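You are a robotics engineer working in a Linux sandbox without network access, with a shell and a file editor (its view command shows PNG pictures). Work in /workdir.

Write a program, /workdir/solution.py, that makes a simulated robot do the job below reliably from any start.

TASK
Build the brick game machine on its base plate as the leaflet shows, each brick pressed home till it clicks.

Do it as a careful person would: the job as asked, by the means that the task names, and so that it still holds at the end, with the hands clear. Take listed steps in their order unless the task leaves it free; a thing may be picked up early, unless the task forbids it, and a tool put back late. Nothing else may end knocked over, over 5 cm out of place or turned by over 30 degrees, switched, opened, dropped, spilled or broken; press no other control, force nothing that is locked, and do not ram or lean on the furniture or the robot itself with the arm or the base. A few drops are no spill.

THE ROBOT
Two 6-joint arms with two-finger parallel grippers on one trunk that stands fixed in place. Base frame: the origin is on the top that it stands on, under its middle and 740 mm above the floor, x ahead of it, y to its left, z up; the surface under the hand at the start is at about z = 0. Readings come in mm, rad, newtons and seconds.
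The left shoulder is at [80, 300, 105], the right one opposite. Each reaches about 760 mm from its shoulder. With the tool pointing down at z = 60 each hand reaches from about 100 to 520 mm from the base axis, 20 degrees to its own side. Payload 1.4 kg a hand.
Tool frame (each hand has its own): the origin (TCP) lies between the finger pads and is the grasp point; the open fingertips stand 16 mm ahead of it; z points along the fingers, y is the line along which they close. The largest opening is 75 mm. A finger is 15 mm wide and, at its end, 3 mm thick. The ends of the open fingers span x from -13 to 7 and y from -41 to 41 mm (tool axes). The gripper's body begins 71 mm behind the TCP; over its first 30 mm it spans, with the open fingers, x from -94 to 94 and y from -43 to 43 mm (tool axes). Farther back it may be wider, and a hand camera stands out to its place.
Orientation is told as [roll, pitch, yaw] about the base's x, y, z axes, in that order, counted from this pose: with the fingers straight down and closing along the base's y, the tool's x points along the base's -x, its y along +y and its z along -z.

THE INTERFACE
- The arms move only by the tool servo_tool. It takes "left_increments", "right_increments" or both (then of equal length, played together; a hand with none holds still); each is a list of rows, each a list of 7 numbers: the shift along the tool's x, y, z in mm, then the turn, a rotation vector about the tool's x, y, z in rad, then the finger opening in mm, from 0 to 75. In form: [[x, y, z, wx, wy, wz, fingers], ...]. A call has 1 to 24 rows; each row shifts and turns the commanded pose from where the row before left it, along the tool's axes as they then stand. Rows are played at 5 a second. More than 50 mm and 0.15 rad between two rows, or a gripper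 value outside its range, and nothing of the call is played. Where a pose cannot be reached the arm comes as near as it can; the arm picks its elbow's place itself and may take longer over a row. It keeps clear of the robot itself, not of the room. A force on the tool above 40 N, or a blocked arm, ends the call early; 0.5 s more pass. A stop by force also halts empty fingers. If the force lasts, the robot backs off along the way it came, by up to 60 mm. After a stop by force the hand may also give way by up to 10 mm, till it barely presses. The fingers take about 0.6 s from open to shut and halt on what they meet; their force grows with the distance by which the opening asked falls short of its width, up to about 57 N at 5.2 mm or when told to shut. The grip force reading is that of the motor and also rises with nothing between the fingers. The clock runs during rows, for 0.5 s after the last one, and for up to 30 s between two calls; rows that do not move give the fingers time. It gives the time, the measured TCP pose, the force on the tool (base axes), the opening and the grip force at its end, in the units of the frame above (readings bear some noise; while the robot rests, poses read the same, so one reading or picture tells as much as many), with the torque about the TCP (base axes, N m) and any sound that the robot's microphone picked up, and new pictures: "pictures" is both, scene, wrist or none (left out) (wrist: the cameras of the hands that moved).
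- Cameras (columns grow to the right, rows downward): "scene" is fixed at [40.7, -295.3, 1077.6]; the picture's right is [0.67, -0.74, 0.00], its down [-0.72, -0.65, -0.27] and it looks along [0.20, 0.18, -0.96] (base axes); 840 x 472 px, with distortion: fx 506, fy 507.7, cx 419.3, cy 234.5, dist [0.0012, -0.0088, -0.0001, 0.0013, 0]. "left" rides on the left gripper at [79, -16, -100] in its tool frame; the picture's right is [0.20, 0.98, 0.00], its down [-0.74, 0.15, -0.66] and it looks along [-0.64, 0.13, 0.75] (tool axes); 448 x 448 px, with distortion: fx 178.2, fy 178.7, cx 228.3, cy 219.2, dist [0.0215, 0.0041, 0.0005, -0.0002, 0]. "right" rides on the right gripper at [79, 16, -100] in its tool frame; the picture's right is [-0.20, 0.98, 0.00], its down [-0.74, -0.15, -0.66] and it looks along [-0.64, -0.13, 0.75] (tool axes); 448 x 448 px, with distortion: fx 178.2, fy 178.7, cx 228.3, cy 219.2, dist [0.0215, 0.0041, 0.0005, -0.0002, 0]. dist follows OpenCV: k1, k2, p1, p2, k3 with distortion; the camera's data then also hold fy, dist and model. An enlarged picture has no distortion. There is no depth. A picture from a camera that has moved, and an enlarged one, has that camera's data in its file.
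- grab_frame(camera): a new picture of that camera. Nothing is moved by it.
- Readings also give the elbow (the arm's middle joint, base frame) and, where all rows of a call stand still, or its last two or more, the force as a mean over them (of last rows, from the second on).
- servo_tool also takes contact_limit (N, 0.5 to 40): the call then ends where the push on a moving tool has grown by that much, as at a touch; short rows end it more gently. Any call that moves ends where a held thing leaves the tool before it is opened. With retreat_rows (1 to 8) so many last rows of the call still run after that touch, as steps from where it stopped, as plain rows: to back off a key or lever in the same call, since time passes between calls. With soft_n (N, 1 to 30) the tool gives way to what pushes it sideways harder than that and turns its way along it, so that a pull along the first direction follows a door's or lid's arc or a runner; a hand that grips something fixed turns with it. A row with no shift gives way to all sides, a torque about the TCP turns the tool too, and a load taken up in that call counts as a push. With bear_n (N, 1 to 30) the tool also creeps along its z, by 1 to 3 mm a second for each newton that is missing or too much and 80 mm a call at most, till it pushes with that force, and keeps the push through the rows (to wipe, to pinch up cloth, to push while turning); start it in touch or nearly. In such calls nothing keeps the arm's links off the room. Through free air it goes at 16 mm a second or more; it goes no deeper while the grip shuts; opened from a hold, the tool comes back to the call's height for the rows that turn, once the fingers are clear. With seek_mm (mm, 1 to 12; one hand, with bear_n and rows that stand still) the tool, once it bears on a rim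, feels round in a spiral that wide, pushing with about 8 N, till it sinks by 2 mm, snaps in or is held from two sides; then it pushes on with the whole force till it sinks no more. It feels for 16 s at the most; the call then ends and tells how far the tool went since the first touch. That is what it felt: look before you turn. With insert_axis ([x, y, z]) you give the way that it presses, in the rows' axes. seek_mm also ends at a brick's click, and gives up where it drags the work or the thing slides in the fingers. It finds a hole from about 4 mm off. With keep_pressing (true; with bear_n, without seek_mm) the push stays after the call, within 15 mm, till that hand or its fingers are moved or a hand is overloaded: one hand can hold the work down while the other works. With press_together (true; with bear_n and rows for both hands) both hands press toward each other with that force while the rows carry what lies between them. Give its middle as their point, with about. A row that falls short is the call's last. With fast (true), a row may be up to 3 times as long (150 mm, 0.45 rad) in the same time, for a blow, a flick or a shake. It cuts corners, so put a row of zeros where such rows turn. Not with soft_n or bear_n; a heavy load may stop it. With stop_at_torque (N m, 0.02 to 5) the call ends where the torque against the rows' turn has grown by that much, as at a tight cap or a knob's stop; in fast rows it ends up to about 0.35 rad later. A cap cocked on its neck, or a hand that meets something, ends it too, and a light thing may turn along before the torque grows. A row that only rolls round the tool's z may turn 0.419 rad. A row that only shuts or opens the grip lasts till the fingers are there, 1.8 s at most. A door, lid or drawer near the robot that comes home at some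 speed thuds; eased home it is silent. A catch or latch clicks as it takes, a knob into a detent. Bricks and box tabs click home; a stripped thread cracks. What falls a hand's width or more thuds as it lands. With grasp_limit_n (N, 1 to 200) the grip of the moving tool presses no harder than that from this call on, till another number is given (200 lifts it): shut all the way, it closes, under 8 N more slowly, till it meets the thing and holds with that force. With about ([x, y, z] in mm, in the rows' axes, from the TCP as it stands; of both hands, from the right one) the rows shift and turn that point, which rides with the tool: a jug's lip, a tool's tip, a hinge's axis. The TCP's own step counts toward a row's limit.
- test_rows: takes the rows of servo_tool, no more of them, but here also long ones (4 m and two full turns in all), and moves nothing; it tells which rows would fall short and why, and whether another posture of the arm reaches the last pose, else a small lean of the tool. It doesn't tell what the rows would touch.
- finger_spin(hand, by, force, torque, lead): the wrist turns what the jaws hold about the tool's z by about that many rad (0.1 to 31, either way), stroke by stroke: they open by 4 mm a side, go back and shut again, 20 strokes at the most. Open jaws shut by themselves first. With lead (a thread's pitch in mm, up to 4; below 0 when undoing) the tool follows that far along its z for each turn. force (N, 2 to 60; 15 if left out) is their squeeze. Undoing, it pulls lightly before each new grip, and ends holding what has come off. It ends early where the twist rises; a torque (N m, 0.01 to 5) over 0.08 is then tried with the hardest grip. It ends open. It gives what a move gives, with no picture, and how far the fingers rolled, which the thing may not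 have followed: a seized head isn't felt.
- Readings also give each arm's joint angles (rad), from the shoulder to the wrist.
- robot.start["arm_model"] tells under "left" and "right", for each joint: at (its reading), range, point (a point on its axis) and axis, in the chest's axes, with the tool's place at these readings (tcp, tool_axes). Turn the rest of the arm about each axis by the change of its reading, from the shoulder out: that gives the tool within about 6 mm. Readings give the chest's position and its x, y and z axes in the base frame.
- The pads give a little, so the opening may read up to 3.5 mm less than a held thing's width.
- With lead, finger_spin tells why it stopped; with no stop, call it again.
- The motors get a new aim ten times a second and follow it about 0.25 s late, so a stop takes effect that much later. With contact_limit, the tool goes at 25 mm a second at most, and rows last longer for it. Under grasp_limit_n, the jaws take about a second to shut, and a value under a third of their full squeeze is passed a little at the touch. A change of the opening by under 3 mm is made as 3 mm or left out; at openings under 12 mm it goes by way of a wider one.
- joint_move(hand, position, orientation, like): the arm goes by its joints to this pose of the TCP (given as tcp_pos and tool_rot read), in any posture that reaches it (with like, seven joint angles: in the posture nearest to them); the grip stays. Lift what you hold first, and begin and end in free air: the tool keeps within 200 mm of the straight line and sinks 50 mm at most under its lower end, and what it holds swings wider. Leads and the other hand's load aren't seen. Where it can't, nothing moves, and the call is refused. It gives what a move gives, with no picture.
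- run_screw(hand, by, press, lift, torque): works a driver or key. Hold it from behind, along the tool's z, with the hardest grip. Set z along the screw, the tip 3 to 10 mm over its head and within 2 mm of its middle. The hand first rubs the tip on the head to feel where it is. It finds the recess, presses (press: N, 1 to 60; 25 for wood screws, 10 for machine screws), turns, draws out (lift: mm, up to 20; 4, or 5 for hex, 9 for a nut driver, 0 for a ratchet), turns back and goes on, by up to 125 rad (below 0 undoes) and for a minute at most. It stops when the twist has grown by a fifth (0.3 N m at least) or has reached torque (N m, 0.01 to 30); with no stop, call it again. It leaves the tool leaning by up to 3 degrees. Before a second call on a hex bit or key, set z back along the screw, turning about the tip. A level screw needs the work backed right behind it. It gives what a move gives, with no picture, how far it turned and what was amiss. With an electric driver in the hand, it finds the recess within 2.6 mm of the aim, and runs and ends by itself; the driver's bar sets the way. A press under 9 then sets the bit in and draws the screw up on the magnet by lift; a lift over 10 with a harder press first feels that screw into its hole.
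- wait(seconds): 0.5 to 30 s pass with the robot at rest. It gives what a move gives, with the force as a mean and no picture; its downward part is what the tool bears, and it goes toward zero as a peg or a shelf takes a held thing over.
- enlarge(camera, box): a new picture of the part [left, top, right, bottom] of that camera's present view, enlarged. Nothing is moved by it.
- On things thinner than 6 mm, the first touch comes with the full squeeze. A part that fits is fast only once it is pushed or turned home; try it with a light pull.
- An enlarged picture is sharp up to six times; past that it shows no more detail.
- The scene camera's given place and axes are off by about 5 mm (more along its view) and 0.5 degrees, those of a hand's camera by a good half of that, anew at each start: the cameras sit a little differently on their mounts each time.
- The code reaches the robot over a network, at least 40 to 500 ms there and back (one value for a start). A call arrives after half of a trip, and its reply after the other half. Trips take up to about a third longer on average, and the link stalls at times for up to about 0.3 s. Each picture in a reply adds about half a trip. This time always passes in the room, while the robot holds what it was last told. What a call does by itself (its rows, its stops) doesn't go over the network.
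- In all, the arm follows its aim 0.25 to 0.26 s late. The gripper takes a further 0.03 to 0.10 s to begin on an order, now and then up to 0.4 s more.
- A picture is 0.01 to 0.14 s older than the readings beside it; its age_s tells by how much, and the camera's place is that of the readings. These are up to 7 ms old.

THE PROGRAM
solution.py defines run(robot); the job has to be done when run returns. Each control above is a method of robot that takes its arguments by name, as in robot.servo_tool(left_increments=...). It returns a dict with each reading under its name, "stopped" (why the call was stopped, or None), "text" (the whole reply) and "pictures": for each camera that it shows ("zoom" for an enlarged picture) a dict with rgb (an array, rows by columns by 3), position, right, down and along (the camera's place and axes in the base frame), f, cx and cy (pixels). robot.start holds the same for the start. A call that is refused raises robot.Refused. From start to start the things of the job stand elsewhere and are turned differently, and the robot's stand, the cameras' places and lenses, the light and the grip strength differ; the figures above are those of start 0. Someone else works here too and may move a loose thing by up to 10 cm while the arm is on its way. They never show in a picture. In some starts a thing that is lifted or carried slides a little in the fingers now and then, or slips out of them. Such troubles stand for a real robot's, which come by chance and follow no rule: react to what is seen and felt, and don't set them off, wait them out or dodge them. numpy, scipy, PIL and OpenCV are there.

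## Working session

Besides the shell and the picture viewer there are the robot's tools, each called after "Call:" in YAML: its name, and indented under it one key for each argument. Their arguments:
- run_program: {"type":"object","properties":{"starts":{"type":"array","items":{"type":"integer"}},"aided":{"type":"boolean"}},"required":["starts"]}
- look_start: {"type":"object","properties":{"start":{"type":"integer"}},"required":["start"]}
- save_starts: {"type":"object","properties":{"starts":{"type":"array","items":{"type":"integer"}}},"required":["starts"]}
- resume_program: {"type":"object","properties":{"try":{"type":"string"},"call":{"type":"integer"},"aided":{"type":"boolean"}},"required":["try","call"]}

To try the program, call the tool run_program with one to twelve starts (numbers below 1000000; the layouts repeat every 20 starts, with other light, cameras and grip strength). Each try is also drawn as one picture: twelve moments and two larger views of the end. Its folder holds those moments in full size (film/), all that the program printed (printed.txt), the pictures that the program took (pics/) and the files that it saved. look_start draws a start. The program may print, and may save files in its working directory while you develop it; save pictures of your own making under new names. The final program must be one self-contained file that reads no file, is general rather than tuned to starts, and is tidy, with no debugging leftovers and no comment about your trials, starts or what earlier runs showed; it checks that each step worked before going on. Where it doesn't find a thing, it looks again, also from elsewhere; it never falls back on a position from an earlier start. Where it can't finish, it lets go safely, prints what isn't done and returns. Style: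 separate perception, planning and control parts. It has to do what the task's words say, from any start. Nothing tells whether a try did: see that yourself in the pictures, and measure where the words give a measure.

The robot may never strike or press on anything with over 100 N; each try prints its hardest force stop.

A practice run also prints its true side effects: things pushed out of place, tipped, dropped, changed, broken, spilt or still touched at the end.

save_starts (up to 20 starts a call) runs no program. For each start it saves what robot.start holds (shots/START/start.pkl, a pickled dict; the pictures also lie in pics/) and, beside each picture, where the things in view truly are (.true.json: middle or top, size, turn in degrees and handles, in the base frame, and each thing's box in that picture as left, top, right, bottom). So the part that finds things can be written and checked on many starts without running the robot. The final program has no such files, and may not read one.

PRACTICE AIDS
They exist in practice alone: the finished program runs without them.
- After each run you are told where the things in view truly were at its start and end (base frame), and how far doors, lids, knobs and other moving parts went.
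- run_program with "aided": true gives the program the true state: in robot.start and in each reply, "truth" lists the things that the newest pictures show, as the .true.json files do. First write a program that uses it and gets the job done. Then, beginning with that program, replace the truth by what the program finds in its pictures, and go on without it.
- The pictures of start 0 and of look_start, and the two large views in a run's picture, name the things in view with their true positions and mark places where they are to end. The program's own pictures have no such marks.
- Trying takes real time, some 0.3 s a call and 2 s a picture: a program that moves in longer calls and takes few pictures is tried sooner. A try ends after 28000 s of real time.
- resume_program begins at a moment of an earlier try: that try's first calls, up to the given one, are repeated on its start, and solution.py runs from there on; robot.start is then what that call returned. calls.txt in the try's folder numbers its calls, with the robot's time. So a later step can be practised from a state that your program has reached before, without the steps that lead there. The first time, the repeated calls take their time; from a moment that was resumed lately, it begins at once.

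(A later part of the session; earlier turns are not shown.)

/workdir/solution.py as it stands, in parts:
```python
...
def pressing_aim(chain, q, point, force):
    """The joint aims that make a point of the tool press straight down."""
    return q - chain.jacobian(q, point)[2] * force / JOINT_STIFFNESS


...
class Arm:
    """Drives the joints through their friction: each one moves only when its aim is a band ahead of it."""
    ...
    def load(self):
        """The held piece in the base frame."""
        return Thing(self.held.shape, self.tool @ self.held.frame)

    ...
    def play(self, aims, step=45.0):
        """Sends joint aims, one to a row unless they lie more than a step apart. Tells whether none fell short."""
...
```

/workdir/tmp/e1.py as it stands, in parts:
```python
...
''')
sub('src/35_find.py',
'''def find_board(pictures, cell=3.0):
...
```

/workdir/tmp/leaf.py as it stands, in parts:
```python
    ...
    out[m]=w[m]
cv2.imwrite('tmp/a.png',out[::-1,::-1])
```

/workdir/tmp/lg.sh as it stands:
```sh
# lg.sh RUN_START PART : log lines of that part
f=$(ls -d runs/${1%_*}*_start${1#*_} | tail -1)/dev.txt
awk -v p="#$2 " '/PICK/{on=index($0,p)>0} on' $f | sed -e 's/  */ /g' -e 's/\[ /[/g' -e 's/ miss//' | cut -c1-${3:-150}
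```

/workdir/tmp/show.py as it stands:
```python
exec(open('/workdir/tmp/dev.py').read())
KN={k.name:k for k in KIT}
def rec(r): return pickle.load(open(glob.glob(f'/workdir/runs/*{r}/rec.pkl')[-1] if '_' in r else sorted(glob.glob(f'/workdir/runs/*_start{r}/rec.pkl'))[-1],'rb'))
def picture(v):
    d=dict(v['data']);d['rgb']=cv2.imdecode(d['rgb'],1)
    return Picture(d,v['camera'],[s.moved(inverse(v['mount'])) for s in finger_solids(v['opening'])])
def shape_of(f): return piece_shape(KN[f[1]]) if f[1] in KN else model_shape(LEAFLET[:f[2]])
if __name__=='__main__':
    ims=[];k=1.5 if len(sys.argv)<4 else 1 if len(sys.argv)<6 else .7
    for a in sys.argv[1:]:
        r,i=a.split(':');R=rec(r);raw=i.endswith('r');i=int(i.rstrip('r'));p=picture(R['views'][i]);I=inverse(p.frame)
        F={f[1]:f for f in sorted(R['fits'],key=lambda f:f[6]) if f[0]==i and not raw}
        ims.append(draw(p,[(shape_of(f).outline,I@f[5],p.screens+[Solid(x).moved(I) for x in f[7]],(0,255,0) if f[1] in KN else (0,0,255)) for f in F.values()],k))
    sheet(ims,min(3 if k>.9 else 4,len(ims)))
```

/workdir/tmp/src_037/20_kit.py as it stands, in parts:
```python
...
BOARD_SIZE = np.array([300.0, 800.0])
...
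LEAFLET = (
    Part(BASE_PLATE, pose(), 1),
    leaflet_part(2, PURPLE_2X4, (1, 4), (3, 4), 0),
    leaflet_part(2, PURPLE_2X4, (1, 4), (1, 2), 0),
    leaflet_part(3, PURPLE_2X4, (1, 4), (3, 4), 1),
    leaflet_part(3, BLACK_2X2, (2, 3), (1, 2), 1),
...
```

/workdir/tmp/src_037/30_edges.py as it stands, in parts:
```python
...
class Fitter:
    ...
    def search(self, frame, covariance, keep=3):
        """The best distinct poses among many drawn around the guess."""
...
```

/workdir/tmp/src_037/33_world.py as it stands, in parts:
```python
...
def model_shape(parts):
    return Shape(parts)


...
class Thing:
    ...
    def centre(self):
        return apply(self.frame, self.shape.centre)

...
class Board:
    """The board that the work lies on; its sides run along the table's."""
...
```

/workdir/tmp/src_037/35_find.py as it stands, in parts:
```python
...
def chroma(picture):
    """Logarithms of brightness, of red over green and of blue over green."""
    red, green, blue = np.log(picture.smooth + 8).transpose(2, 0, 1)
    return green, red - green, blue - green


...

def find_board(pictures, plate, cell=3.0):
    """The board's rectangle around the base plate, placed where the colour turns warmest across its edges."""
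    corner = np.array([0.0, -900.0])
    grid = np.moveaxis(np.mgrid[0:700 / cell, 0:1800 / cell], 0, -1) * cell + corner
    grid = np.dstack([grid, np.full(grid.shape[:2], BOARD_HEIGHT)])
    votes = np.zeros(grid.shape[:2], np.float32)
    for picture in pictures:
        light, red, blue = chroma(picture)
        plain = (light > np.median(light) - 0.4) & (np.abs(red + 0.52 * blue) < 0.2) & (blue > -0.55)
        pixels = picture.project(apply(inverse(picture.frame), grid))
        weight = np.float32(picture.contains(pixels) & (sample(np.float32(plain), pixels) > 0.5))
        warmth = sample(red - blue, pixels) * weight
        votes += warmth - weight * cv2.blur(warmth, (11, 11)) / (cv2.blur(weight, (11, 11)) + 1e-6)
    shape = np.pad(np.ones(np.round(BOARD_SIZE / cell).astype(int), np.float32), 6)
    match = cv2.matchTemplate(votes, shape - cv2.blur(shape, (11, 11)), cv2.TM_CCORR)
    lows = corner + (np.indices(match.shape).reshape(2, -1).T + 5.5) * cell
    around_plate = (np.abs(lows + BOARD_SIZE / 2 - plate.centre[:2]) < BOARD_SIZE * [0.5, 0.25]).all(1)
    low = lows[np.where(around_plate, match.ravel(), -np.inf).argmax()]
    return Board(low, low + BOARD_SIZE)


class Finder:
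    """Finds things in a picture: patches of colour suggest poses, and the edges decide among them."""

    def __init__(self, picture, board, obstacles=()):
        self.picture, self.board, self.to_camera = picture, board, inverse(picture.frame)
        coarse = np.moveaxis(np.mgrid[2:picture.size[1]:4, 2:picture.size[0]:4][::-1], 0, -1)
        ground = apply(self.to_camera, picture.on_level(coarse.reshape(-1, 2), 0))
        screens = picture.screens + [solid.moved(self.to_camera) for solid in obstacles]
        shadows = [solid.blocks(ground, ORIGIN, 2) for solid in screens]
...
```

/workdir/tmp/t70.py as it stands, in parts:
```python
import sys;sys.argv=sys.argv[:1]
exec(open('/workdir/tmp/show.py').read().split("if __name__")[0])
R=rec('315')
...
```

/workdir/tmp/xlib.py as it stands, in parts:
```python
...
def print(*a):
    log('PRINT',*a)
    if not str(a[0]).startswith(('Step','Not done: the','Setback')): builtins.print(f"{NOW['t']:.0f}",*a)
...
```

```bash
cd /workdir && cat > tmp/t71.py <<'E'
import sys;A=sys.argv[1:];sys.argv=sys.argv[:1]
exec(open('/workdir/tmp/show.py').read().split("if __name__")[0])
import inspect
src=open('src/35_find.py').read();i=src.index('def find_board');j=src.index('class Finder')
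exec(src[i:j].replace('return Board(low, low + BOARD_SIZE)','return low,votes,match').replace('find_board','fb'))
ims=[]
for r in A:
    R=rec(r);V=R['views'];n=next(i for i,v in enumerate(V) if v['board'] is not None)
    S=[v for v in V[2:n] if abs(v['data']['f']-V[4]['data']['f'])<25][:30]
    pl=Thing(model_shape(LEAFLET[:1]),V[n]['model'][0])
    low,votes,match=fb([picture(v) for v in S],pl);print(r,len(S),low,pl.centre.round(),match.max(0)[::10].round())
    for v in S[::6]:
        l,re_,b=chroma(picture(v));print('  ',v['hand'],np.percentile(b,[10,50,90]).round(2),np.percentile(re_+.52*b,[10,50,90]).round(2))
    ims.append(cv2.cvtColor(np.uint8(np.clip(128+votes*300,0,255))[::-1,::-1].copy(),cv2.COLOR_GRAY2BGR))
cv2.imwrite('tmp/a.png',np.vstack(ims))
E
python3 tmp/t71.py 315 309
```

```text
315 25 [ 238.5 -403.5] [344.  57.  14.] [39. 39. 51. 47. 51. 35. 48. 41. 43. 40. 42. 42. 43. 46. 44. 50. 55. 46. 45. 45. 45. 45. 45. 45. 48. 48. 46. 42. 41. 42. 31. 29. 31.]
   right [-0.21 -0.09 -0.01] [-0.04  0.01  0.03]
   right [-0.26 -0.06 -0.03] [0.   0.02 0.03]
   left [-0.08 -0.02  0.  ] [0.01 0.02 0.05]
   left [-0.2  -0.18  0.03] [-0.    0.01  0.02]
   right [-0.24 -0.2   0.06] [-0.    0.01  0.04]
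309 27 [ 220.5 -469.5] [360. -29.  14.] [ 58.  63.  67.  85.  95. 111. 126. 139. 152. 168. 177. 185. 192. 193. 209. 198. 202. 204. 208. 209. 207. 203. 198. 187. 174. 162. 160. 153. 138. 130. 112.  95.  79.]
   right [-0.22 -0.18  0.05] [-0.05 -0.03 -0.01]
   right [-0.16 -0.03 -0.  ] [-0.04 -0.03 -0.02]
   left [-0.14 -0.05 -0.02] [0.04 0.05 0.09]
   left [-0.22 -0.1  -0.02] [0.04 0.05 0.07]
   left [-0.22 -0.2   0.04] [0.03 0.04 0.06]
```

View /workdir/tmp/a.png

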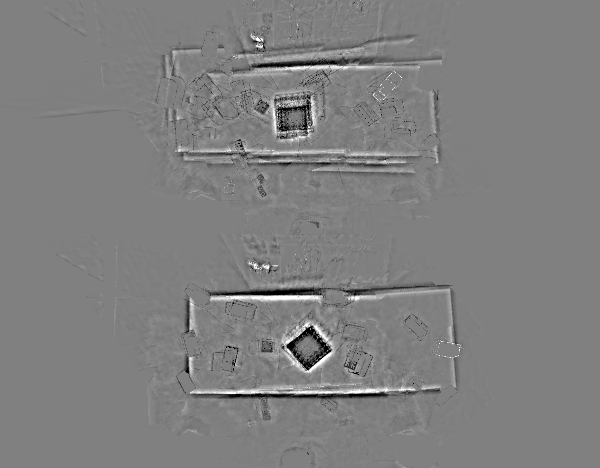

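```bash
cd /workdir && f(){ sh tmp/lg.sh $1 $2 300 | grep -v found | sed -e 's/^\[[0-9]* c[0-9]* //' -e 's/ \[[^]]*\] d/ d/' | cut -c1-125; }; f 037_302 11 | sed -n '1,45p'; echo; f 037_308 4 | sed -n '3,30p'; echo;  f 037_312 16 | sed -n '1,3p;66,90p'; grep STOPPED runs/037_start312/dev.txt | cut -c1-300
```

```text
v233] PICK #11 black 2x4 plate [402. -224. 15.] y127 t1 s0.77 right own 154 cost 6.2 facing 3 pitch 0.00 studs False skew 0.0
v236] grasp err [-1.63 0.53 0.01 -0.12 0.06 -0.36] pulses 1 s0.81
v237] held 62.6 0.77 [0.03 1.3 0.22 -0.03 -0.02 -0.3 ]
v238] appro 29.0 [1.82 3.57 30.2 -0.3 -0.35 -0.42] 0.79 0.81 F [-6.8 -4.6 -4.3] W [330.6 -110.9 73.1] d0.0
v239] land 0 [0.24 3.95 6.85 0.22 0.57 0.22] 0.80 0.81 F [-2.7 -2.5 0.1] W [330.6 -110.7 73.4] d-0.0
v240] land 0 [-0.19 2.14 6.68 -0.2 0.15 0.21] 0.80 0.80 F [1.7 0.1 0.4] W [330.4 -109.8 73.1] d-0.0
v241] land 0 [0.27 0.79 6.5 -0.38 -0.05 0.03] 0.79 0.79 F [-1.3 -1.3 -0.7] W [330.6 -110.2 72.8] d-0.0
v242] land 0 [0.27 0.74 6.45 -0.44 0.05 -0.11] 0.79 0.79 F [-1.9 -0.1 -0.4] W [330.6 -110.2 72.8] d-0.0
v243] land 0 [0.22 0.76 6.45 -0.48 0.06 -0.13] 0.79 0.80 F [-1.3 -0.4 -1.2] W [330.5 -110.1 72.8] d0.0
v244] land 0 [0.11 0.76 6.4 -0.5 0.03 -0.04] 0.78 0.80 F [-1.3 -0.6 -0.4] W [330.4 -109.9 72.7] d-0.0
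v245] land 0 [0.06 0.79 6.4 -0.52 0.07 -0.06] 0.78 0.80 F [-2.5 -1.9 -1.4] W [330.5 -109.9 72.7] d0.0
v246] land 0 [0.05 0.78 6.38 -0.56 0.09 -0.05] 0.78 0.80 F [-2.1 -1.4 -1. ] W [330.5 -109.9 72.8] d0.0
v247] land 0 [0.06 0.81 6.37 -0.59 0.11 -0.05] 0.78 0.80 F [-1.1 -1.5 0.1] W [330.5 -109.8 72.8] d-0.0
v248] land 0 [0.02 0.81 6.29 -0.62 0.14 -0.01] 0.80 0.80 F [-0.9 -1.4 -0.5] W [331. -110. 72.7] d0.0
v249] land 0 [-0.01 0.89 6.26 -0.65 0.09 0.16] 0.80 0.80 F [-2.3 -0.9 -1.2] W [331.3 -110.5 72.7] d0.0
v250] land 0 [0.04 0.83 6.12 -0.81 0.23 -0.06] 0.80 0.80 F [-1.1 -1.1 0.8] W [331.5 -110.7 72.7] d0.1
v251] land 0 [-0.09 1.03 3.88 -0.46 0.52 -0.08] 0.78 0.81 F [-5.2 -3.3 1.8] W [331.9 -111. 73.2] d-0.0
v252] push 3.5 [-0.08 1.02 3.87 -0.49 0.49 -0.08] 0.78 0.80 F [-5.7 -2.9 2.7] W [331.9 -110.7 73.2] d0.0
v253] push 9.0 [-0.08 1.03 3.87 -0.53 0.54 -0.13] 0.79 0.80 F [-3.4 -2.5 7.6] W [332.5 -111.2 72.6] d0.0
v254] push 12.0 [-0.04 1.02 3.86 -0.49 0.45 -0.07] 0.78 0.80 F [-2.8 -1.3 11.9] W [332.5 -111.3 72.5] d-0.0
v255] push 15.0 [-0.02 1.03 3.86 -0.48 0.46 -0.07] 0.77 0.80 F [-6.3 -3.8 15.2] W [332.4 -111.1 72. ] d-0.0
v255] offset [0. -0.15] after [0.02 1.21]
v256] land 0 [0.17 1.03 6.68 -0.81 0.25 -0.13] 0.79 0.79 F [1.9 -0.5 -2.5] W [331.3 -110.8 73.2] d0.4
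v257] land 0 [0.55 0.82 6.69 -0.81 0.04 -0.19] 0.80 0.79 F [0.5 -0.2 0.9] W [332.6 -111.9 72.4] d0.4
v258] land 0 [0.5 0.95 6.67 -0.82 -0.06 0.05] 0.79 0.79 F [-1. -0.2 -0.7] W [332.8 -112.2 72.4] d0.3
v259] land 0 [0.61 0.76 6.64 -0.88 -0.14 -0.38] 0.80 0.80 F [-1.9 -0.5 -0.8] W [333.4 -112.7 72.6] d0.3
v260] land 0 [0.62 0.81 6.53 -0.97 -0.07 -0.3 ] 0.79 0.79 F [-0.1 0.3 0.6] W [333.4 -112.9 72.5] d0.3
v261] land 0 [0.61 0.85 6.45 -1.02 -0.02 -0.38] 0.79 0.80 F [-1.2 0.1 -0.1] W [334.1 -113.5 72.6] d0.3
v262] land 0 [0.69 0.73 6.3 -1.25 -0.18 -0.72] 0.79 0.80 F [-0.8 -0.7 0. ] W [334.8 -114.3 72.6] d0.3
v263] land 0 [0.85 0.04 7.19 -1.44 -0.38 -0.4 ] 0.80 0.80 F [-0.1 0.6 0.5] W [335.2 -115. 72.4] d0.3
v264] land 0 [0.63 0.01 7.17 -1.4 -0.35 -0.42] 0.78 0.80 F [0.5 1. 1.2] W [335.3 -115.2 72.4] d0.3
v265] land 0 [0.66 0.96 3.89 -0.81 0.06 -0.6 ] 0.77 0.81 F [-4.1 -2.3 1. ] W [335.9 -115.9 72.8] d0.3
v265] offset [0. -0.15] after [0.02 1.21]
v266] land 0 [0.85 0.74 7.48 -1.32 -0.33 -0.62] 0.78 0.80 F [3.5 2. -1.3] W [335.6 -115.8 72.8] d0.3
v267] land 0 [0.74 -0.39 7.51 -1.54 -0.53 -0.54] 0.79 0.80 F [0.6 0.6 -0.6] W [336.2 -116.5 72.5] d0.3
v268] land 0 [0.46 -0.15 7.48 -1.55 -0.43 -0.12] 0.78 0.79 F [-0.8 -0.2 0.1] W [336.1 -116.9 72.6] d0.3
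v269] land 0 [0.32 -0.31 7.48 -1.51 -0.53 -0.38] 0.79 0.80 F [-0.4 0.2 -1.8] W [336.4 -117.2 72.5] d0.3
v270] land 0 [-0.41 1.34 3.9 -0.68 0.09 -0.4 ] 0.79 0.81 F [-2.1 -0.2 2.7] W [336.7 -116.8 72.8] d0.3
v270] offset [0. -0.15] after [0.02 1.21]
v271] land 0 [-0.2 1.09 8.23 -1.33 -0.42 -0.35] 0.79 0.80 F [3.2 1.2 -1.1] W [336.6 -116.9 73.1] d0.3
v272] land 0 [-1.03 -0.45 8.94 -1.68 -0.33 0.26] 0.76 0.80 F [-0.4 -0.2 -0.5] W [336.5 -116.7 73.1] d0.3
v273] land 0 [0.83 -1.71 8.68 -1.99 -0.63 -0.17] 0.78 0.80 F [-0.3 -0.4 -0.2] W [337. -117.5 72.7] d0.3
v274] land 0 [0.07 -0.47 7.79 -1.4 -0.5 -0.43] 0.79 0.81 F [0.2 1.4 0.9] W [338.3 -117.2 72.8] d0.3
v275] land 0 [0.01 -0.4 7.76 -1.4 -0.58 -0.19] 0.79 0.81 F [-0.8 0.8 0.1] W [337.8 -117.7 72.9] d0.3
v276] land 0 [-0.03 -0.34 7.74 -1.45 -0.62 -0.1 ] 0.79 0.81 F [-1.3 -0.7 0.1] W [338. -117.9 72.9] d0.3

v94] PICK #4 black 2x2 brick [325. 106. 21.] y45 t1 s0.87 left own 132 cost 2.0 facing 3 pitch -0.30 studs False skew 0.00 No
v97] grasp err [0.11 -0.24 -0.03 0.12 -0.64 -0.21] pulses 1 s0.64
v98] held 30.7 0.61 [0.27 0.11 -0.03 0.63 -0.27 0.14]
v99] appro 0 [-1.88 15.2 21.87 2.24 -0.6 -0.75] 0.56 0.67 F [-5.5 10.9 -4.6] W [306.6 -127.8 33.4] d0.0
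v100] land 0 [1.94 1.1 9.18 -1.2 0.33 -0.2 ] 0.53 0.60 F [-1.3 2.3 2.5] W [302.8 -129.3 34.1] d1.0
v101] land 0 [0.15 0.15 10.28 -0.66 0.37 0.47] 0.52 0.62 F [-0.5 0.3 1.7] W [303.3 -129. 34. ] d-0.4
v102] land 0 [0.08 0.26 10.04 -0.61 0.61 0.25] 0.52 0.61 F [-1.1 1.6 -0.3] W [303.3 -128.9 34.1] d-0.5
v103] land 0 [0.08 0.3 10.13 -0.72 0.52 0.26] 0.54 0.62 F [2.5 -2.1 1.8] W [303.8 -129. 34.2] d-0.4
v104] land 0 [-0.12 0.35 10.21 -0.77 0.74 0.17] 0.51 0.61 F [-0.5 2.8 0.3] W [304.4 -129. 34.2] d-0.4
v105] land 0 [-0.18 0.39 9.73 -0.87 0.4 0.49] 0.51 0.60 F [-0.2 -0.3 0.6] W [304.8 -129.2 34.2] d-0.3
v106] land 0 [-0.31 0.45 9.56 -0.93 0.44 0.47] 0.53 0.62 F [0.2 -1.2 1. ] W [305.6 -129.7 34.4] d-0.1
v107] land 0 [-0.17 0.53 8.65 -1.05 0.15 0.24] 0.50 0.62 F [2.5 -4.3 1.9] W [306.8 -129.6 34.5] d-0.2
v108] land 0 [-0.2 0.55 8.81 -1.24 0.01 0.27] 0.55 0.61 F [0.7 -2.2 0.7] W [307.8 -130.1 34.6] d-0.1
v109] land 0 [-0.78 0.46 9.16 -1.68 0.62 0.1 ] 0.52 0.62 F [0.5 -1.5 1.2] W [309.1 -131.1 34.5] d-0.2
v110] land 0 [-0.68 0.63 9.07 -1.51 -0.27 0.19] 0.49 0.61 F [-3. 3.1 -1.3] W [310.9 -133.2 34.4] d0.1
v111] land 0 [1.47 0.47 8.9 -1.08 0.57 0.55] 0.52 0.62 F [1.4 -2.7 1.5] W [310.4 -133. 34.1] d-0.2
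v112] land 0 [2.59 3.12 4.92 -0.36 0.18 0.64] 0.55 0.64 F [-5.1 7.1 0.2] W [310.9 -132.7 33.3] d-0.1
v113] land 0 [2.65 3.48 6.82 -0.58 0.35 0.55] 0.57 0.64 F [6.2 -9.7 1.5] W [310.9 -132.8 34.6] d-0.2
v114] land 0 [-0.34 0.46 12.25 -1.43 1.02 0.55] 0.55 0.62 F [-2. 2.8 -0.1] W [312.2 -133.9 34.2] d-0.3
v115] land 0 [-0.97 0.47 9.57 -1.63 1.01 0.53] 0.54 0.63 F [1.8 -4. 2.5] W [314.4 -136.1 34.1] d-0.1
v116] land 0 [-1.4 0.43 8.08 -1.48 0.54 0.63] 0.50 0.63 F [-3.9 7.8 -2.6] W [317.1 -138.8 34.1] d0.6
v117] land 0 [-1.17 1.1 8.73 -0.53 -0.14 0.47] 0.50 0.62 F [1.9 -1.2 1.1] W [319.6 -140.7 34.6] d-0.4
v118] land 0 [-0.49 0.49 6.32 -1.02 -0.19 -0.12] 0.52 0.62 F [2.3 -3.4 1.7] W [318.2 -140. 34.4] d0.9
v119] land 0 [-0.19 0.63 6.28 -0.64 -0.31 -0.03] 0.50 0.61 F [1.3 -3. 1.2] W [318.1 -140. 34.4] d-0.3
v120] land 0 [-0.59 0.43 6.48 -1.03 -0.1 -0.42] 0.50 0.61 F [2.9 -5.6 2.2] W [319.1 -141.1 34.3] d0.4
v121] land 0 [-0.81 0.36 8.43 -1.41 -0.2 0.45] 0.51 0.62 F [2.1 -3.1 1.1] W [320.2 -142. 34.4] d-0.3
v122] land 0 [-1.86 0.49 8.72 -1.43 -0.06 0.74] 0.50 0.61 F [0.3 -1.2 0.1] W [322.2 -142.7 34.6] d-0.2
v123] land 0 [-0.34 1.21 5.92 -1.75 0.63 0.62] 0.52 0.63 F [5.3 -7.5 3.4] W [323.7 -145.5 34.8] d-0.3

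v308] PICK #16 yellow 2x4 brick [315. -184. 21.] y14 t1 s0.91 right own 145 cost 6.0 facing 1 pitch -0.45 studs False skew 0.
v311] grasp err [-1.2 -0.54 0.17 -0.48 -0.43 -0.59] pulses 5 s0.73
v312] held 62.9 0.75 [-0.11 -1.43 -0.2 -0.19 -0.08 -0.67]
v372] push 3.5 [-0.07 -0.48 6.46 1.34 0.65 0. ] 0.80 0.68 F [-2.5 0.6 2. ] W [363.4 -74.9 110.4] d1.3
v373] push 9.0 [0.31 -0.47 5.02 1.02 0.81 -0.06] 0.80 0.67 F [-2.2 -1.3 5.2] W [363.2 -74.8 110. ] d1.2
v374] push 12.0 [0.28 -0.45 4.7 0.82 1.03 -0.06] 0.80 0.68 F [-3.9 -2. 8.9] W [362.7 -74.8 109.9] d1.2
v375] push 15.0 [0.18 -0.47 4.53 0.68 1.26 -0.04] 0.80 0.66 F [-5.9 -3. 11.9] W [362.3 -75.1 109.6] d1.2
v376] push 18.0 [0.16 -0.52 4.44 0.61 1.36 -0.08] 0.80 0.66 F [-3.6 -0.9 16.7] W [362.1 -75.6 109.1] d1.2
v377] push 21.0 [-0.01 -0.66 4.33 0.33 1.74 -0.18] 0.80 0.66 F [-3.7 -1.1 17.5] W [361.5 -75.9 107.8] d1.3
v378] push 24.0 [-0.13 -0.76 4.27 0.26 1.99 -0.06] 0.80 0.66 F [-2.5 0.1 20.6] W [359.8 -77.1 103.6] d1.2
v379] push 27 [-0.11 -0.73 4.15 0.03 2.26 -0.13] 0.80 0.66 F [-3.9 -2.4 23.6] W [359.7 -77.5 102.8] d1.2
v379] offset [-0.15 0.45] after [-0.25 -1.87]
v381] obser 0 [1.23 -1.75 12.29 1.21 2.91 0.06] 0.79 0.72 F [2.8 3.8 0.2] W [363.8 -74.5 109.9] d2.5
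v381] land 0 [1.23 -1.75 12.29 1.21 2.91 0.06] 0.79 0.72 F [2.8 3.8 0.2] W [363.8 -74.5 109.9] d2.5
v382] land 0 [-1.27 -1.48 7.73 0.68 1. 0.04] 0.78 0.68 F [-1.9 -0.6 -1.4] W [365.6 -73. 111. ] d2.6
v383] land 0 [-0.16 -1.59 8.3 1.06 0.7 0.1 ] 0.80 0.67 F [0.8 1.3 -1.2] W [367.6 -73.9 110.6] d2.6
v384] land 0 [0.02 -1.6 8.6 1.33 0.63 -0.06] 0.79 0.69 F [-0.4 1.2 1.5] W [369. -73.6 110.6] d2.6
v385] land 0 [-0.18 -1.63 8.13 1.43 0.48 -0.02] 0.79 0.69 F [-1.4 -1.5 0.5] W [371. -73. 110.7] d2.6
v386] land 0 [-0.03 -1.59 7.79 1.51 0.25 -0.06] 0.78 0.68 F [-2.2 0.3 -1.8] W [372. -72.8 110.7] d2.6
v387] land 0 [1.39 -1.66 8.4 1.41 0.65 -0.09] 0.77 0.68 F [0. -0.1 -0.5] W [373.1 -71.3 110.5] d2.6
v388] land 0 [0.25 -1.65 8.36 1.27 0.94 0.04] 0.78 0.68 F [-0.2 1.3 0.3] W [374. -71.2 110.5] d2.6
v389] land 0 [-0.01 -1.65 9.11 1.44 0.97 -0.1 ] 0.78 0.69 F [-0.8 -0.3 -0.2] W [376.5 -70. 110.4] d2.6
v390] land 0 [0.64 -1.73 8.81 1.5 0.87 -0.04] 0.78 0.68 F [-4.1 -0.5 -2.2] W [377.6 -69.8 110.3] d2.6
v391] land 0 [0.03 -1.64 9.55 1.01 0.65 0.04] 0.78 0.68 F [0.4 1.3 0. ] W [382.3 -68.3 110.5] d2.6
v392] land 0 [0.12 -1.63 9.32 1.52 0.58 -0.04] 0.77 0.68 F [-0.7 0.9 0.3] W [383.6 -67.8 110.4] d2.6
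v393] land 0 [0.37 -1.64 6.43 1.17 0.4 0.01] 0.80 0.67 F [-5.8 -2.1 0.7] W [383.7 -67.5 109.9] d2.6
v393] offset [-0.15 0.45] after [-0.25 -1.87]
v394] land 0 [0.76 -1.9 12.68 2.01 0.86 0.09] 0.78 0.67 F [1.5 2.2 0.2] W [383.8 -67.5 110. ] d2.6
[2619 c1784 v599] STOPPED stopped (right hand): the arm was blocked (arm near the robot's body); the commanded pose is now the measured one ['stops so far: 1', "stopped (right hand): the arm was blocked (arm near the robot's body); the commanded pose is now the measured one"]
[2620 c1785 v599] STOPPED stopped in row 2 (right hand): the arm was blocked (arm near the robot's body); the commanded pose is now the measured one ['stops so far: 2', "stopped in row 2 (right hand): the arm was blocked (arm near the robot's body); the commanded pose is now the measured one"]
```

```bash
cd /workdir && cat src/[0-8]*.py > solution.py && cat >> solution.py <<'E'

def run(robot):
    import pickle
    class R:
        start=dict(robot.start)
    R.start['pictures']=pickle.load(open('/workdir/runs/037_start315/rec.pkl','rb'))['start']['pictures']
    a=Arm(R,'right',[]);a.robot=robot;a.fingers=0
    def show(n): print(n,a.reply['t'],a.reply['right_tcp_pos'],a.force,a.reply.get('heard'))
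    show('start')
    for k in range(5):
        aim=pressing_aim(a.chain,a.aim,np.array([0,0,22.]),3)
        a.play([*np.linspace(a.aim,aim,4)[1:]]+[aim]*12);show(15+3*k)
    r=robot.enlarge(camera='right',box=[150,150,330,330]);print(r['text'][:600],list(r))
E
sed -n 1094,1100p runs/037_start315/calls.txt; grep -A14 "PICK #15" runs/034_start275/dev.txt | sed 's/  */ /g' | cut -c1-150
```

```text
1094 1325.0 s enlarge
1095 1326.8 s servo_tool
1096 1326.8 s enlarge
1097 1328.6 s servo_tool
1098 1328.6 s enlarge
1099 1330.4 s servo_tool
1100 1330.5 s enlarge
[1522 c1079 v292] PICK #15 purple 1x4 brick [ 243. -347. 21.] y84 t1 s0.89 right own 74 cost 7.7 facing 2 pitch -0.60 studs False skew 0.00 None
[1529 c1082 v293] found ['purple 1x4 brick [ 242. -347. 20.] y84 t1 s0.90']
[1535 c1087 v294] grasp err [-0.98 -1.19 -0.83 0.15 0.11 -0.09] pulses 0 s0.81
[1540 c1091 v295] held 14.7 0.72 [ 0.16 -0.18 -1.11 -0.24 0.22 0.04]
[1548 c1094 v296] appro 0 miss [10.69 -4.9 19.48 -1.86 -3.32 -1.08] 0.74 0.71 F [-8.8 -5.5 -4.1] W [373.7 70.8 111.3] [-1. -0.8] d0.0
[1556 c1100 v297] land 0 miss [-1.77 0.11 7.97 -0.56 -0.11 -0.16] 0.79 0.67 F [-3.7 -3. -1.1] W [372.8 69.9 111.3] [-0.6 -0.8] d-0.2
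[1558 c1102 v298] land 0 miss [ 1.95 -0.51 12.1 1.01 0.32 -0.09] 0.78 0.67 F [-0.5 0.3 0.2] W [373.2 69.8 110.6] [-0.8 -1.1] d-0.1
[1560 c1104 v299] land 0 miss [ 0.55 -1.13 6.96 0.31 0.33 0.22] 0.79 0.67 F [-2.5 -1.7 -2.5] W [373.8 69. 111.2] [-0.6 -0.9] d-0.0
[1562 c1106 v300] land 0 miss [-0.2 -0.15 7.32 0.51 0.42 0.2 ] 0.79 0.66 F [ 0.3 1.4 -0.4] W [373.7 68.9 111.2] [-0.7 -0.9] d-0.1
[1565 c1109 v301] land 0 miss [-0.07 -0.09 3.32 0.02 0.15 0. ] 0.74 0.67 F [-6.3 -4.6 -2.1] W [373.4 69.5 111.3] [-0.5 -0.9] d-0.1
[1567 c1111 v302] push 3.5 miss [-0.03 -0.12 3.36 0.02 0.15 0.04] 0.75 0.67 F [-4.6 -2.7 0.5] W [374. 69. 111.] [-0.5 -0.9] d-0.1
[1570 c1113 v303] push 9.0 miss [-0.07 -0.09 2.96 0. 0.09 0.03] 0.75 0.66 F [-2.8 -1.1 6.7] W [374.3 68.1 110. ] [-0.2 -0.8] d-0.1
[1572 c1115 v304] push 12.0 miss [-0.09 -0.12 -0.09 -0.41 0.04 0.04] 0.71 0.67 F [-6.6 -7.6 15.5] W [374.4 67.8 109.5] [ 0.1 -0.8] d-0.1
[1575 c1117 v305] push 15.0 miss [-0.08 -0.07 -0.12 -0.3 -0.01 -0.01] 0.70 0.66 F [-6.1 -3.7 12.3] W [374.3 67.4 108.9] [ 0.2 -0.8] d0.0
[1582 c1122 v305] SEATED purple 1x4 brick
```

Call:
resume_program:
  try: "037_start315"
  call: 1096

```text
start 315: the program ran to its end; ended at 1345 s after 6 calls; force stops 1, the hardest at 40 N; side effects: cabinet is still touched; picture: runs/038_start315/film.png
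truly, at the start (base frame, mm): grey base plate middle [349.0, 38.0, 14.0], turned 94.0 degrees; purple two-by-four brick middle [529.0, 269.0, 20.0], turned -13.0 degrees; purple two-by-four brick middle [385.0, 379.0, 21.0], turned -17.0 degrees; black two-by-two brick middle [372.0, 125.0, 21.0], turned 55.0 degrees; purple two-by-four brick middle [383.0, 282.0, 21.0], turned 41.0 degrees; purple one-by-two brick middle [288.0, -392.0, 21.0], turned 28.0 degrees; purple one-by-two brick middle [156.0, 140.0, 12.0], turned -151.0 degrees; purple two-by-four brick middle [460.0, -23.0, 21.0], turned -61.0 degrees; purple two-by-four brick middle [398.0, 186.0, 21.0], turned -167.0 degrees; purple one-by-four brick middle [228.0, -357.0, 21.0], turned -99.0 degrees; teal two-by-four sloped brick middle [317.0, -291.0, 21.0], turned -5.0 degrees; black two-by-four building plate middle [360.0, -176.0, 14.0], turned -143.0 degrees; red round brick middle [141.0, 232.0, 12.0], turned -72.0 degrees; white one-by-two building plate middle [187.0, 0.0, 5.0], turned -112.0 degrees; teal two-by-four brick middle [370.0, -258.0, 21.0], turned -80.0 degrees; purple one-by-four brick middle [217.0, 193.0, 19.0], turned 22.0 degrees
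truly, at the end (base frame, mm): grey base plate middle [351.0, 34.0, 14.0], turned 93.0 degrees; purple two-by-four brick middle [352.0, 18.0, 66.0], turned -177.0 degrees; purple two-by-four brick middle [367.0, 35.0, 46.0], turned -87.0 degrees; black two-by-two brick middle [335.0, 34.0, 46.0], turned 93.0 degrees; purple two-by-four brick middle [367.0, 35.0, 27.0], turned -87.0 degrees; purple one-by-two brick middle [333.0, 58.0, 46.0], turned -177.0 degrees; purple one-by-two brick middle [336.0, 10.0, 46.0], turned -177.0 degrees; purple two-by-four brick middle [350.0, 50.0, 66.0], turned 3.0 degrees; purple two-by-four brick middle [335.0, 34.0, 27.0], turned -87.0 degrees; purple one-by-four brick middle [375.0, 36.0, 123.0], turned 93.0 degrees; teal two-by-four sloped brick middle [351.0, 34.0, 85.0], turned -177.0 degrees; black two-by-four building plate middle [319.0, 33.0, 78.0], turned -87.0 degrees; red round brick middle [310.0, 56.0, 91.0], turned 159.0 degrees; white one-by-two building plate middle [312.0, 16.0, 85.0], turned -87.0 degrees; teal two-by-four brick middle [367.0, 35.0, 104.0], turned 93.0 degrees; purple one-by-four brick middle [375.0, 36.0, 85.0], turned -87.0 degrees
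start 1326.8 [380.3, 22.3, 134.9] [-3.5 -1.8 11. ] None
15 1330.5 [380.4, 21.9, 132.2] [ 0.5  0.  15. ] None
18 1334.1 [380.5, 21.2, 131.5] [ 1.1  0.2 20. ] click
21 1337.6 [379.8, 20.4, 129.9] [-0.3 -1.4 21.1] None
24 1341.2 [379.7, 19.9, 128.9] [ 0.9  1.3 25.6] None
27 1344.7 [379.5, 19.8, 124.9] [ 2.9  1.8 27.7] None
2.50 times; it has an f, cx and cy of its own ['stopped', 'text', '2.50 times; it has an f, cx and cy of its own', 'pictures']
```

Call:
resume_program:
  try: "037_start315"
  call: 1100

```text
start 315: the program ran to its end; ended at 1348 s after 6 calls; force stops 0; side effects: cabinet is still touched; picture: runs/039_start315/film.png
truly, at the start (base frame, mm): grey base plate middle [349.0, 38.0, 14.0], turned 94.0 degrees; purple two-by-four brick middle [529.0, 269.0, 20.0], turned -13.0 degrees; purple two-by-four brick middle [385.0, 379.0, 21.0], turned -17.0 degrees; black two-by-two brick middle [372.0, 125.0, 21.0], turned 55.0 degrees; purple two-by-four brick middle [383.0, 282.0, 21.0], turned 41.0 degrees; purple one-by-two brick middle [288.0, -392.0, 21.0], turned 28.0 degrees; purple one-by-two brick middle [156.0, 140.0, 12.0], turned -151.0 degrees; purple two-by-four brick middle [460.0, -23.0, 21.0], turned -61.0 degrees; purple two-by-four brick middle [398.0, 186.0, 21.0], turned -167.0 degrees; purple one-by-four brick middle [228.0, -357.0, 21.0], turned -99.0 degrees; teal two-by-four sloped brick middle [317.0, -291.0, 21.0], turned -5.0 degrees; black two-by-four building plate middle [360.0, -176.0, 14.0], turned -143.0 degrees; red round brick middle [141.0, 232.0, 12.0], turned -72.0 degrees; white one-by-two building plate middle [187.0, 0.0, 5.0], turned -112.0 degrees; teal two-by-four brick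 middle [370.0, -258.0, 21.0], turned -80.0 degrees; purple one-by-four brick middle [217.0, 193.0, 19.0], turned 22.0 degrees
truly, at the end (base frame, mm): grey base plate middle [351.0, 35.0, 14.0], turned 93.0 degrees; purple two-by-four brick middle [352.0, 19.0, 66.0], turned -177.0 degrees; purple two-by-four brick middle [367.0, 35.0, 46.0], turned -87.0 degrees; black two-by-two brick middle [335.0, 34.0, 46.0], turned 93.0 degrees; purple two-by-four brick middle [367.0, 35.0, 27.0], turned -87.0 degrees; purple one-by-two brick middle [334.0, 58.0, 46.0], turned -177.0 degrees; purple one-by-two brick middle [336.0, 10.0, 46.0], turned -177.0 degrees; purple two-by-four brick middle [350.0, 51.0, 66.0], turned 3.0 degrees; purple two-by-four brick middle [335.0, 34.0, 27.0], turned -87.0 degrees; purple one-by-four brick middle [375.0, 36.0, 123.0], turned 93.0 degrees; teal two-by-four sloped brick middle [351.0, 35.0, 85.0], turned -177.0 degrees; black two-by-four building plate middle [319.0, 33.0, 78.0], turned -87.0 degrees; red round brick middle [310.0, 56.0, 91.0], turned 159.0 degrees; white one-by-two building plate middle [312.0, 17.0, 85.0], turned -87.0 degrees; teal two-by-four brick middle [367.0, 35.0, 104.0], turned 93.0 degrees; purple one-by-four brick middle [375.0, 36.0, 85.0], turned -87.0 degrees
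start 1330.5 [379.9, 22.0, 131.6] [-5.5 -3.8 16.4] None
15 1334.1 [379.1, 20.8, 129.6] [-1.  -1.3 20.8] None
18 1337.7 [379.1, 20.1, 127.4] [ 1.   0.6 25.1] None
21 1341.2 [379.3, 19.4, 124.4] [ 1.9  1.8 29.3] None
24 1344.8 [379.3, 19.1, 123.8] [ 0.2  0.9 30.9] None
27 1348.4 [379.3, 19.0, 123.4] [ 2.2  2.7 36.3] None
2.50 times; it has an f, cx and cy of its own ['stopped', 'text', '2.50 times; it has an f, cx and cy of its own', 'pictures']
```

```bash
cd /workdir; grep -c HEARD runs/037_start315/dev.txt; grep -E "HEARD|SEATED" runs/037_start315/dev.txt | head -34 | cut -c1-70 | paste - - 
```

```text
19
[428 c236 v93] HEARD click | ['push', 'press']	[436 c245 v95] SEATED purple 2x4 brick
[468 c278 v106] HEARD click | ['push', 'press']	[476 c287 v108] SEATED purple 2x4 brick
[507 c319 v119] HEARD click | ['push', 'press']	[517 c329 v121] SEATED purple 2x4 brick
[548 c362 v133] HEARD click | ['push', 'press']	[556 c371 v135] SEATED black 2x2 brick
[613 c427 v153] HEARD click | ['push', 'press']	[621 c435 v154] SEATED purple 1x2 brick
[654 c471 v164] HEARD click | ['push', 'press']	[664 c481 v166] SEATED purple 1x2 brick
[728 c548 v191] SEATED purple 2x4 brick	[742 c560 v192] HEARD click | ['press_with_fingertips', 'press']
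[840 c642 v210] SEATED purple 2x4 brick	[859 c656 v211] HEARD click | ['press_with_fingertips', 'press']
[906 c700 v223] HEARD click | ['push', 'press']	[916 c710 v225] SEATED purple 1x4 brick
[987 c768 v240] HEARD click | ['push', 'press']	[996 c778 v242] SEATED teal sloped brick
[1045 c827 v256] HEARD click | ['push', 'press']	[1053 c836 v258] SEATED black 2x4 plate
[1092 c877 v271] HEARD click | ['push', 'press']	[1101 c887 v273] SEATED white 1x2 plate
[1199 c982 v299] HEARD click | ['push', 'press']	[1208 c992 v301] SEATED red round brick
[1279 c1054 v315] HEARD click | ['push', 'press']	[1288 c1063 v317] SEATED teal 2x4 brick
[1338 c1107 v330] SEATED purple 1x4 brick	[1634 c1384 v401] HEARD pop | ['push', 'press']
[1706 c1469 v435] SEATED yellow 2x4 brick	[1727 c1484 v436] HEARD click | ['press_with_fingertips', 'press']
[1912 c1635 v454] SEATED purple 2x4 plate	[1927 c1645 v455] HEARD click | ['press_with_fingertips', 'press']
```

```bash
cd /workdir && grep -B5 -A3 "^\[2044" runs/037_start315/dev.txt | sed 's/  */ /g' | cut -c1-110; cat > tmp/t72.py <<'E'
import glob,re,sys
for want in sys.argv[1:]:
  print('#',want)
  for f in sorted(glob.glob('runs/03[1-7]_start*/dev.txt')):
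    on=False;o=''
    for l in open(f):
        if 'PICK' in l:on=f'#{want} ' in l
        if not on:continue
        m=re.search(r'push ([\d.]+) miss \[([^\]]*)\]',l)
        if m:
            v=[float(x) for x in m[2].split()]
            o+=f' | ({v[0]:.1f},{v[1]:.1f}) {v[2]:.1f}' if m[1]=='3.5' else f' {v[2]:.1f}'
        m=re.search(r'HEARD (.*) \|',l)
        if m:o+=' '+''.join('C' if s=='click' else 'X' for s in m[1].split(', '))
        m=re.search(r' tip ([\d.]+)',l)
        if m and o[-1:] in 'CX':o+='@'+m[1]
        if 'SEATED' in l:o+=' S'
    if o:print(f[5:17],o[:170])
E
python3 tmp/t72.py 12 13
```

```text
[2023 c1719 v459] tip 6.0 F [-2.6 2.4 5. ] [-24.4 -40.8 92.9]
[2024 c1720 v459] tip 7.5 F [-2.9 3.6 6.9] [-24.1 -41.2 92.7]
[2026 c1721 v459] tip 9.0 F [-4. 4. 6.4] [-24. -41.3 92.6]
[2030 c1725 v459] FINGERTIP red round brick [-24. -40. 94.] False
[2043 c1736 v460] tip 3.0 F [-2.9 4.1 1.3] [ 6.9 -41.1 80.8]
[2044 c1737 v460] HEARD click | ['press_with_fingertips', 'press']
[2044 c1737 v460] tip 4.5 F [-1.7 2.5 2.8] [ 7.1 -41. 80.5]
[2046 c1738 v460] tip 6.0 F [-2.9 4. 4.4] [ 7.1 -41.1 80.1]
[2051 c1743 v460] FINGERTIP white 1x2 plate [ 8. -40. 81.] True
[2063 c1753 v461] tip 3.0 F [-3.7 5.2 0.6] [ 24.6 -42.2 80.9]
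# 12
031_start220  | (0.1,0.1) 2.8 1.9 0.4 0.4 S C@3.0 X@14.0 CX@9.0 CX@9.0 C@4.0 X@4.0
031_start222  | (0.1,0.7) 3.5 3.2 1.1 C 0.1 S
031_start223  | (-0.1,-0.3) 0.4 0.4 0.4 0.3 S C@4.0
031_start225  | (0.1,-0.7) 4.4 4.3 X 4.2 | (-0.0,0.2) 3.3 2.8 0.4 0.4 S C@7.5 C@14.0
031_start226  | (0.1,0.8) 3.2 0.7 0.6 0.6 S C@9.0
031_start230  | (-0.2,0.1) 2.6 -0.1 -0.1 -0.1 S
031_start231  | (-0.1,-0.7) 3.2 0.9 C 0.2 S
031_start233  | (-0.1,0.7) 3.4 3.3 0.7 0.7 S C@6.0 X@4.0 C@9.0
031_start236  | (-0.5,0.0) 5.0 5.0 5.0 5.0 | (0.1,-0.1) 3.1 2.9 2.4 C 0.1 S
031_start237  | (0.0,0.4) 2.9 0.7 C 0.2 S
034_start260  XX 1.2 1.1 1.1 1.2 S C@3.0 C@14.0
034_start263  | (-0.3,-0.4) 3.9 3.9 3.7 0.5 0.6 S X@6.0 C@3.0 C@4.0
034_start265  | (-0.2,0.4) 2.9 0.9 C 0.2 0.2 S
034_start270  | (0.1,-0.2) 3.0 1.2 0.2 0.2 S C@3.0
034_start272  | (-0.0,0.8) 4.1 4.0 X 3.7 | (-0.2,-0.1) 2.9 2.5 0.2 0.2 S C@9.0 C@14.0
034_start275  | (0.3,0.4) 5.1 5.0 5.1 XC 0.2 S C@14.0
034_start277  | (0.0,-0.5) 4.6 4.6 4.5 X 0.6 S C@3.0 C@14.0
037_start301  | (0.1,0.5) 3.4 3.2 0.6 0.6 S C@3.0
037_start302  | (0.0,0.6) 3.3 3.0 0.8 C 0.3 0.3 S
037_start303  X | (0.1,0.3) 4.3 4.2 0.4 0.4 S C@9.0 C@14.0
037_start304  | (0.0,-0.5) 3.0 1.1 0.7 0.7 S C@3.0
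037_start308  | (0.1,0.6) 3.4 3.2 C 0.4 0.4 S
037_start309  | (-0.0,0.1) 5.4 5.3 X 4.4 | (-0.1,-0.3) 4.2 4.1 3.8 -8.0
037_start311  | (0.1,-0.2) 2.9 2.5 C 0.0 -0.1 S
037_start312  | (0.0,-0.2) 2.5 0.6 0.3 0.2 S C@6.0
037_start314  | (0.1,-0.3) 3.0 0.6 0.3 0.2 S C@3.0
037_start315  | (0.1,0.4) 3.8 3.8 2.8 C 0.3 0.2 S
037_start316  | (0.1,-0.2) 2.7 2.7 C -0.1 -0.2 S
037_start319  | (0.1,-0.4) 3.1 3.0 C 0.3 0.3 S
# 13
031_start220  | (0.2,-0.1) 2.5 C 0.2 S
031_start222  | (0.1,0.1) 5.3 5.3 | (-0.1,-0.5) 2.7 0.4 0.6 S C@4.0
031_start223  | (-0.4,-0.2) 5.6 5.7 | (-0.7,-0.2) 3.3 C 0.8 S
031_start225  | (-0.1,-0.1) 5.1 5.1 | (0.1,-0.3) 3.1 0.7 0.7 S C@7.5
031_start226  | (-0.2,0.3) 2.1 C -0.1 S
031_start230  | (0.1,0.5) 2.0 2.0 | (-1.5,0.5) 3.6 C 1.7 S
031_start231  | (0.1,0.3) 0.9 0.2 C 0.1 S
031_start233  | (-0.2,0.2) 3.5 3.6 | (-0.3,0.8) 4.0 4.0 4.0 | (0.0,0.1) 2.9 1.6 0.2 0.3 S C@6.0
031_start236  | (0.1,0.1) 2.4 0.3 C -0.3 S
031_start237  | (-0.1,-0.0) 5.4 5.4 | (-0.3,-0.0) 1.3 0.6 0.6 C S
034_start260  | (0.0,0.0) 1.9 C -0.2 -0.2 S
034_start263  X | (-0.0,-0.2) 5.2 5.3 | (0.1,-0.2) 4.1 4.1 4.1 | (-0.1,0.3) 2.8 2.5 0.6 0.7 S C@7.5 C@19.0
034_start265  | (-0.2,0.0) 3.2 0.6 C 0.1 0.1 S
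034_start270  | (1.4,1.1) 1.3 C 0.2 0.6 S
034_start272  | (-0.4,0.1) 5.2 5.2 | (0.1,0.4) 2.8 C 0.3 0.3 S
034_start275  | (-0.1,0.0) -0.0 C -0.6 -0.7 S
034_start277  C | (-1.1,-0.3) -0.0 -0.2 S
037_start301  | (0.2,-0.2) 0.5 C 0.1 0.1 S
037_start302  | (0.1,0.2) 5.4 5.3 | (0.1,-0.3) 2.9 C 0.5 0.5 S
037_start303  | (-0.2,0.2) 2.5 C -0.0 -0.1 S
037_start304  | (0.1,0.4) 5.1 5.1 | (0.4,0.1) 4.2 4.2 4.2 | (-0.1,0.1) 1.3 0.3 0.3 S C@3.0
037_start308  | (0.3,0.1) 2.2 0.2 C -0.5 -0.6 S
037_start311  | (0.0,0.3) 2.4 C -0.4 -0.5 S
037_start312  | (-0.2,0.0) 5.0 5.0 | (0.1,-0.4) 4.2 4.2 4.2 | (-0.2,0.8) 2.6 2.5 0.1 C 0.1 S
037_start314  | (0.2,-0.3) 2.6 2.4 C -0.2 -0.2 S
037_start315  | (-0.3,0.2) 6.7 6.8 | (-0.1,-0.6) 5.7 5.7 5.8 | (-0.5,-0.1) 3.8 C 0.8 0.9 S
037_start316  | (-0.1,-0.1) 4.8 4.7 | (-0.3,0.1) 3.1 2.1 C 0.3 0.4 S
037_start319  | (-0.3,-0.2) 2.6 0.1 0.0 S C@3.0
```

```bash
cd /workdir && cat > tmp/t73.py <<'E'
import glob,re,sys,collections,numpy as np
np.set_printoptions(precision=1,suppress=True,linewidth=200)
S=collections.defaultdict(list);F=collections.defaultdict(list)
for f in sorted(glob.glob('runs/03[1-7]_start*/dev.txt')):
    T=[]
    for l in open(f):
        if 'PICK' in l:n=int(re.search(r'#(\d+)',l)[1]);T=[];c=False
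        m=re.search(r'push ([\d.]+) miss \[([^\]]*)\].* d(\S+)',l)
        if m:
            v=[float(x) for x in m[2].split()]
            if m[1]=='3.5':T.append([])
            if T:T[-1].append((float(m[1]),v[2],v[0],v[1]))
        if 'HEARD click' in l:c=True
        if 'SEATED' in l and T:
            S[n].append((len(T),T[-1][0][1],T[-1][-1][1],c,f[5:17]))
            if len(T)>1:F[n].append((T[0][0][1],T[0][0][2],T[0][0][3],T[-1][0][1],T[-1][-1][1]))
for n in sorted(S):
    a=np.array([s[:4] for s in S[n] if s[0]==1]);print(n,len(S[n]),'first ok',len(a),'touch',np.percentile(a[:,1],[25,50,90,100]),'final',np.percentile(a[:,2],[0,50,90,100]),'high:',[(s[4][9:],round(s[2],1)) for s in S[n] if s[2]>1.2 and not s[3]])
    if n not in(12,13,16):print('    fails',*np.array(F[n]))
E
python3 tmp/t73.py
```

```text
1 36 first ok 35 touch [3.4 3.5 3.5 3.6] final [-0.1  0.2  0.5  0.9] high: []
    fails [ 4.6  0.3 -0.   3.5  0.4]
2 36 first ok 36 touch [3.4 3.5 3.6 3.8] final [-0.2  0.2  0.5  0.7] high: []
    fails
3 36 first ok 36 touch [3.4 3.5 3.8 4.8] final [-0.1  0.2  0.3  0.6] high: []
    fails
4 36 first ok 29 touch [3.2 3.4 3.8 4. ] final [-0.7  0.3  0.7  0.9] high: []
    fails [ 3.7 -0.6  0.2  3.   0.1] [ 4.1 -0.4 -0.1  3.3  0.3] [ 4.  -0.5  0.4  3.3  0.2] [ 4.3 -0.5  0.7  0.5  0.7] [ 4.  -0.5  0.   3.4  0.4] [ 4.  -0.   0.2  3.2  0.2] [ 3.4 -0.1  1.1  3.5  0.3]
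5 34 first ok 34 touch [2.8 3.1 3.4 3.9] final [-0.3  0.1  0.4  1.2] high: [('302', 1.2)]
    fails
6 33 first ok 32 touch [2.8 3.  3.3 3.5] final [-0.5  0.2  0.5  0.8] high: []
    fails [3.8 0.4 0.5 2.8 0.6]
7 33 first ok 32 touch [3.5 3.7 3.9 4.1] final [-0.   0.3  0.6  0.7] high: []
    fails [ 4.5  0.6 -0.5  3.5  0.2]
8 31 first ok 31 touch [3.4 3.5 3.6 3.8] final [-0.2  0.2  0.6  0.7] high: []
    fails
9 31 first ok 31 touch [3.3 3.4 3.6 3.9] final [-0.3  0.1  0.3  0.9] high: []
    fails
10 31 first ok 27 touch [3.3 3.4 3.7 4.2] final [-0.3  0.1  0.4  0.6] high: []
    fails [ 4.6  0.5  0.   2.7 -0.1] [ 5.5  0.2  0.2  2.9 -0.5] [4.8 0.3 0.2 4.5 1.2] [ 4.5 -0.2  0.5  2.5  0.3]
11 31 first ok 24 touch [2.7 2.8 3.4 3.6] final [-0.6 -0.1  0.3  0.7] high: [('226', 4.0), ('302', 3.9)]
    fails [ 3.8 -0.3  0.2  2.9  0.5] [ 2.8  0.  -0.2  4.3  4. ] [ 4.  -0.3  0.2  3.  -0.2] [ 2.8 -0.1 -0.1  4.2  3.9] [3.7 0.1 0.3 4.3 1.8] [ 3.8  0.2 -0.2  3.   0.2] [ 3.5 -0.2  0.7  3.1 -0. ]
12 27 first ok 24 touch [2.9 3.1 4.2 5.1] final [-0.2  0.3  0.6  0.7] high: []
13 28 first ok 15 touch [1.1 2.2 2.6 3.2] final [-0.7 -0.1  0.2  0.6] high: []
14 26 first ok 25 touch [3.5 3.6 3.7 3.8] final [-0.3  0.1  0.5  0.6] high: []
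    fails [ 4.1  0.3 -0.5  3.4  0.5]
15 26 first ok 23 touch [3.2 3.5 3.6 3.8] final [-0.1  0.2  0.7  0.8] high: []
    fails [3.9 0.3 0.5 3.1 0.1] [5.  0.9 0.3 3.6 0.6] [ 4.6 -0.   0.3  3.5  0.2]
16 25 first ok 15 touch [3.1 3.4 4.3 5.3] final [0.1 0.8 1.9 2.7] high: [('223', 3.4), ('225', 1.7), ('260', 1.6), ('265', 1.7), ('270', 2.7), ('272', 3.9), ('277', 2.6), ('301', 4.2), ('303', 2.1), ('304', 2.8), ('308', 1.7), ('311', 3.8), ('312', 1.5), ('314', 2.4), ('315', 2.9)]
17 17 first ok 16 touch [3.3 3.4 3.8 4. ] final [-0.4  0.   0.4  1.5] high: [('311', 1.5)]
    fails [4.3 0.2 0.1 3.8 0.5]
```

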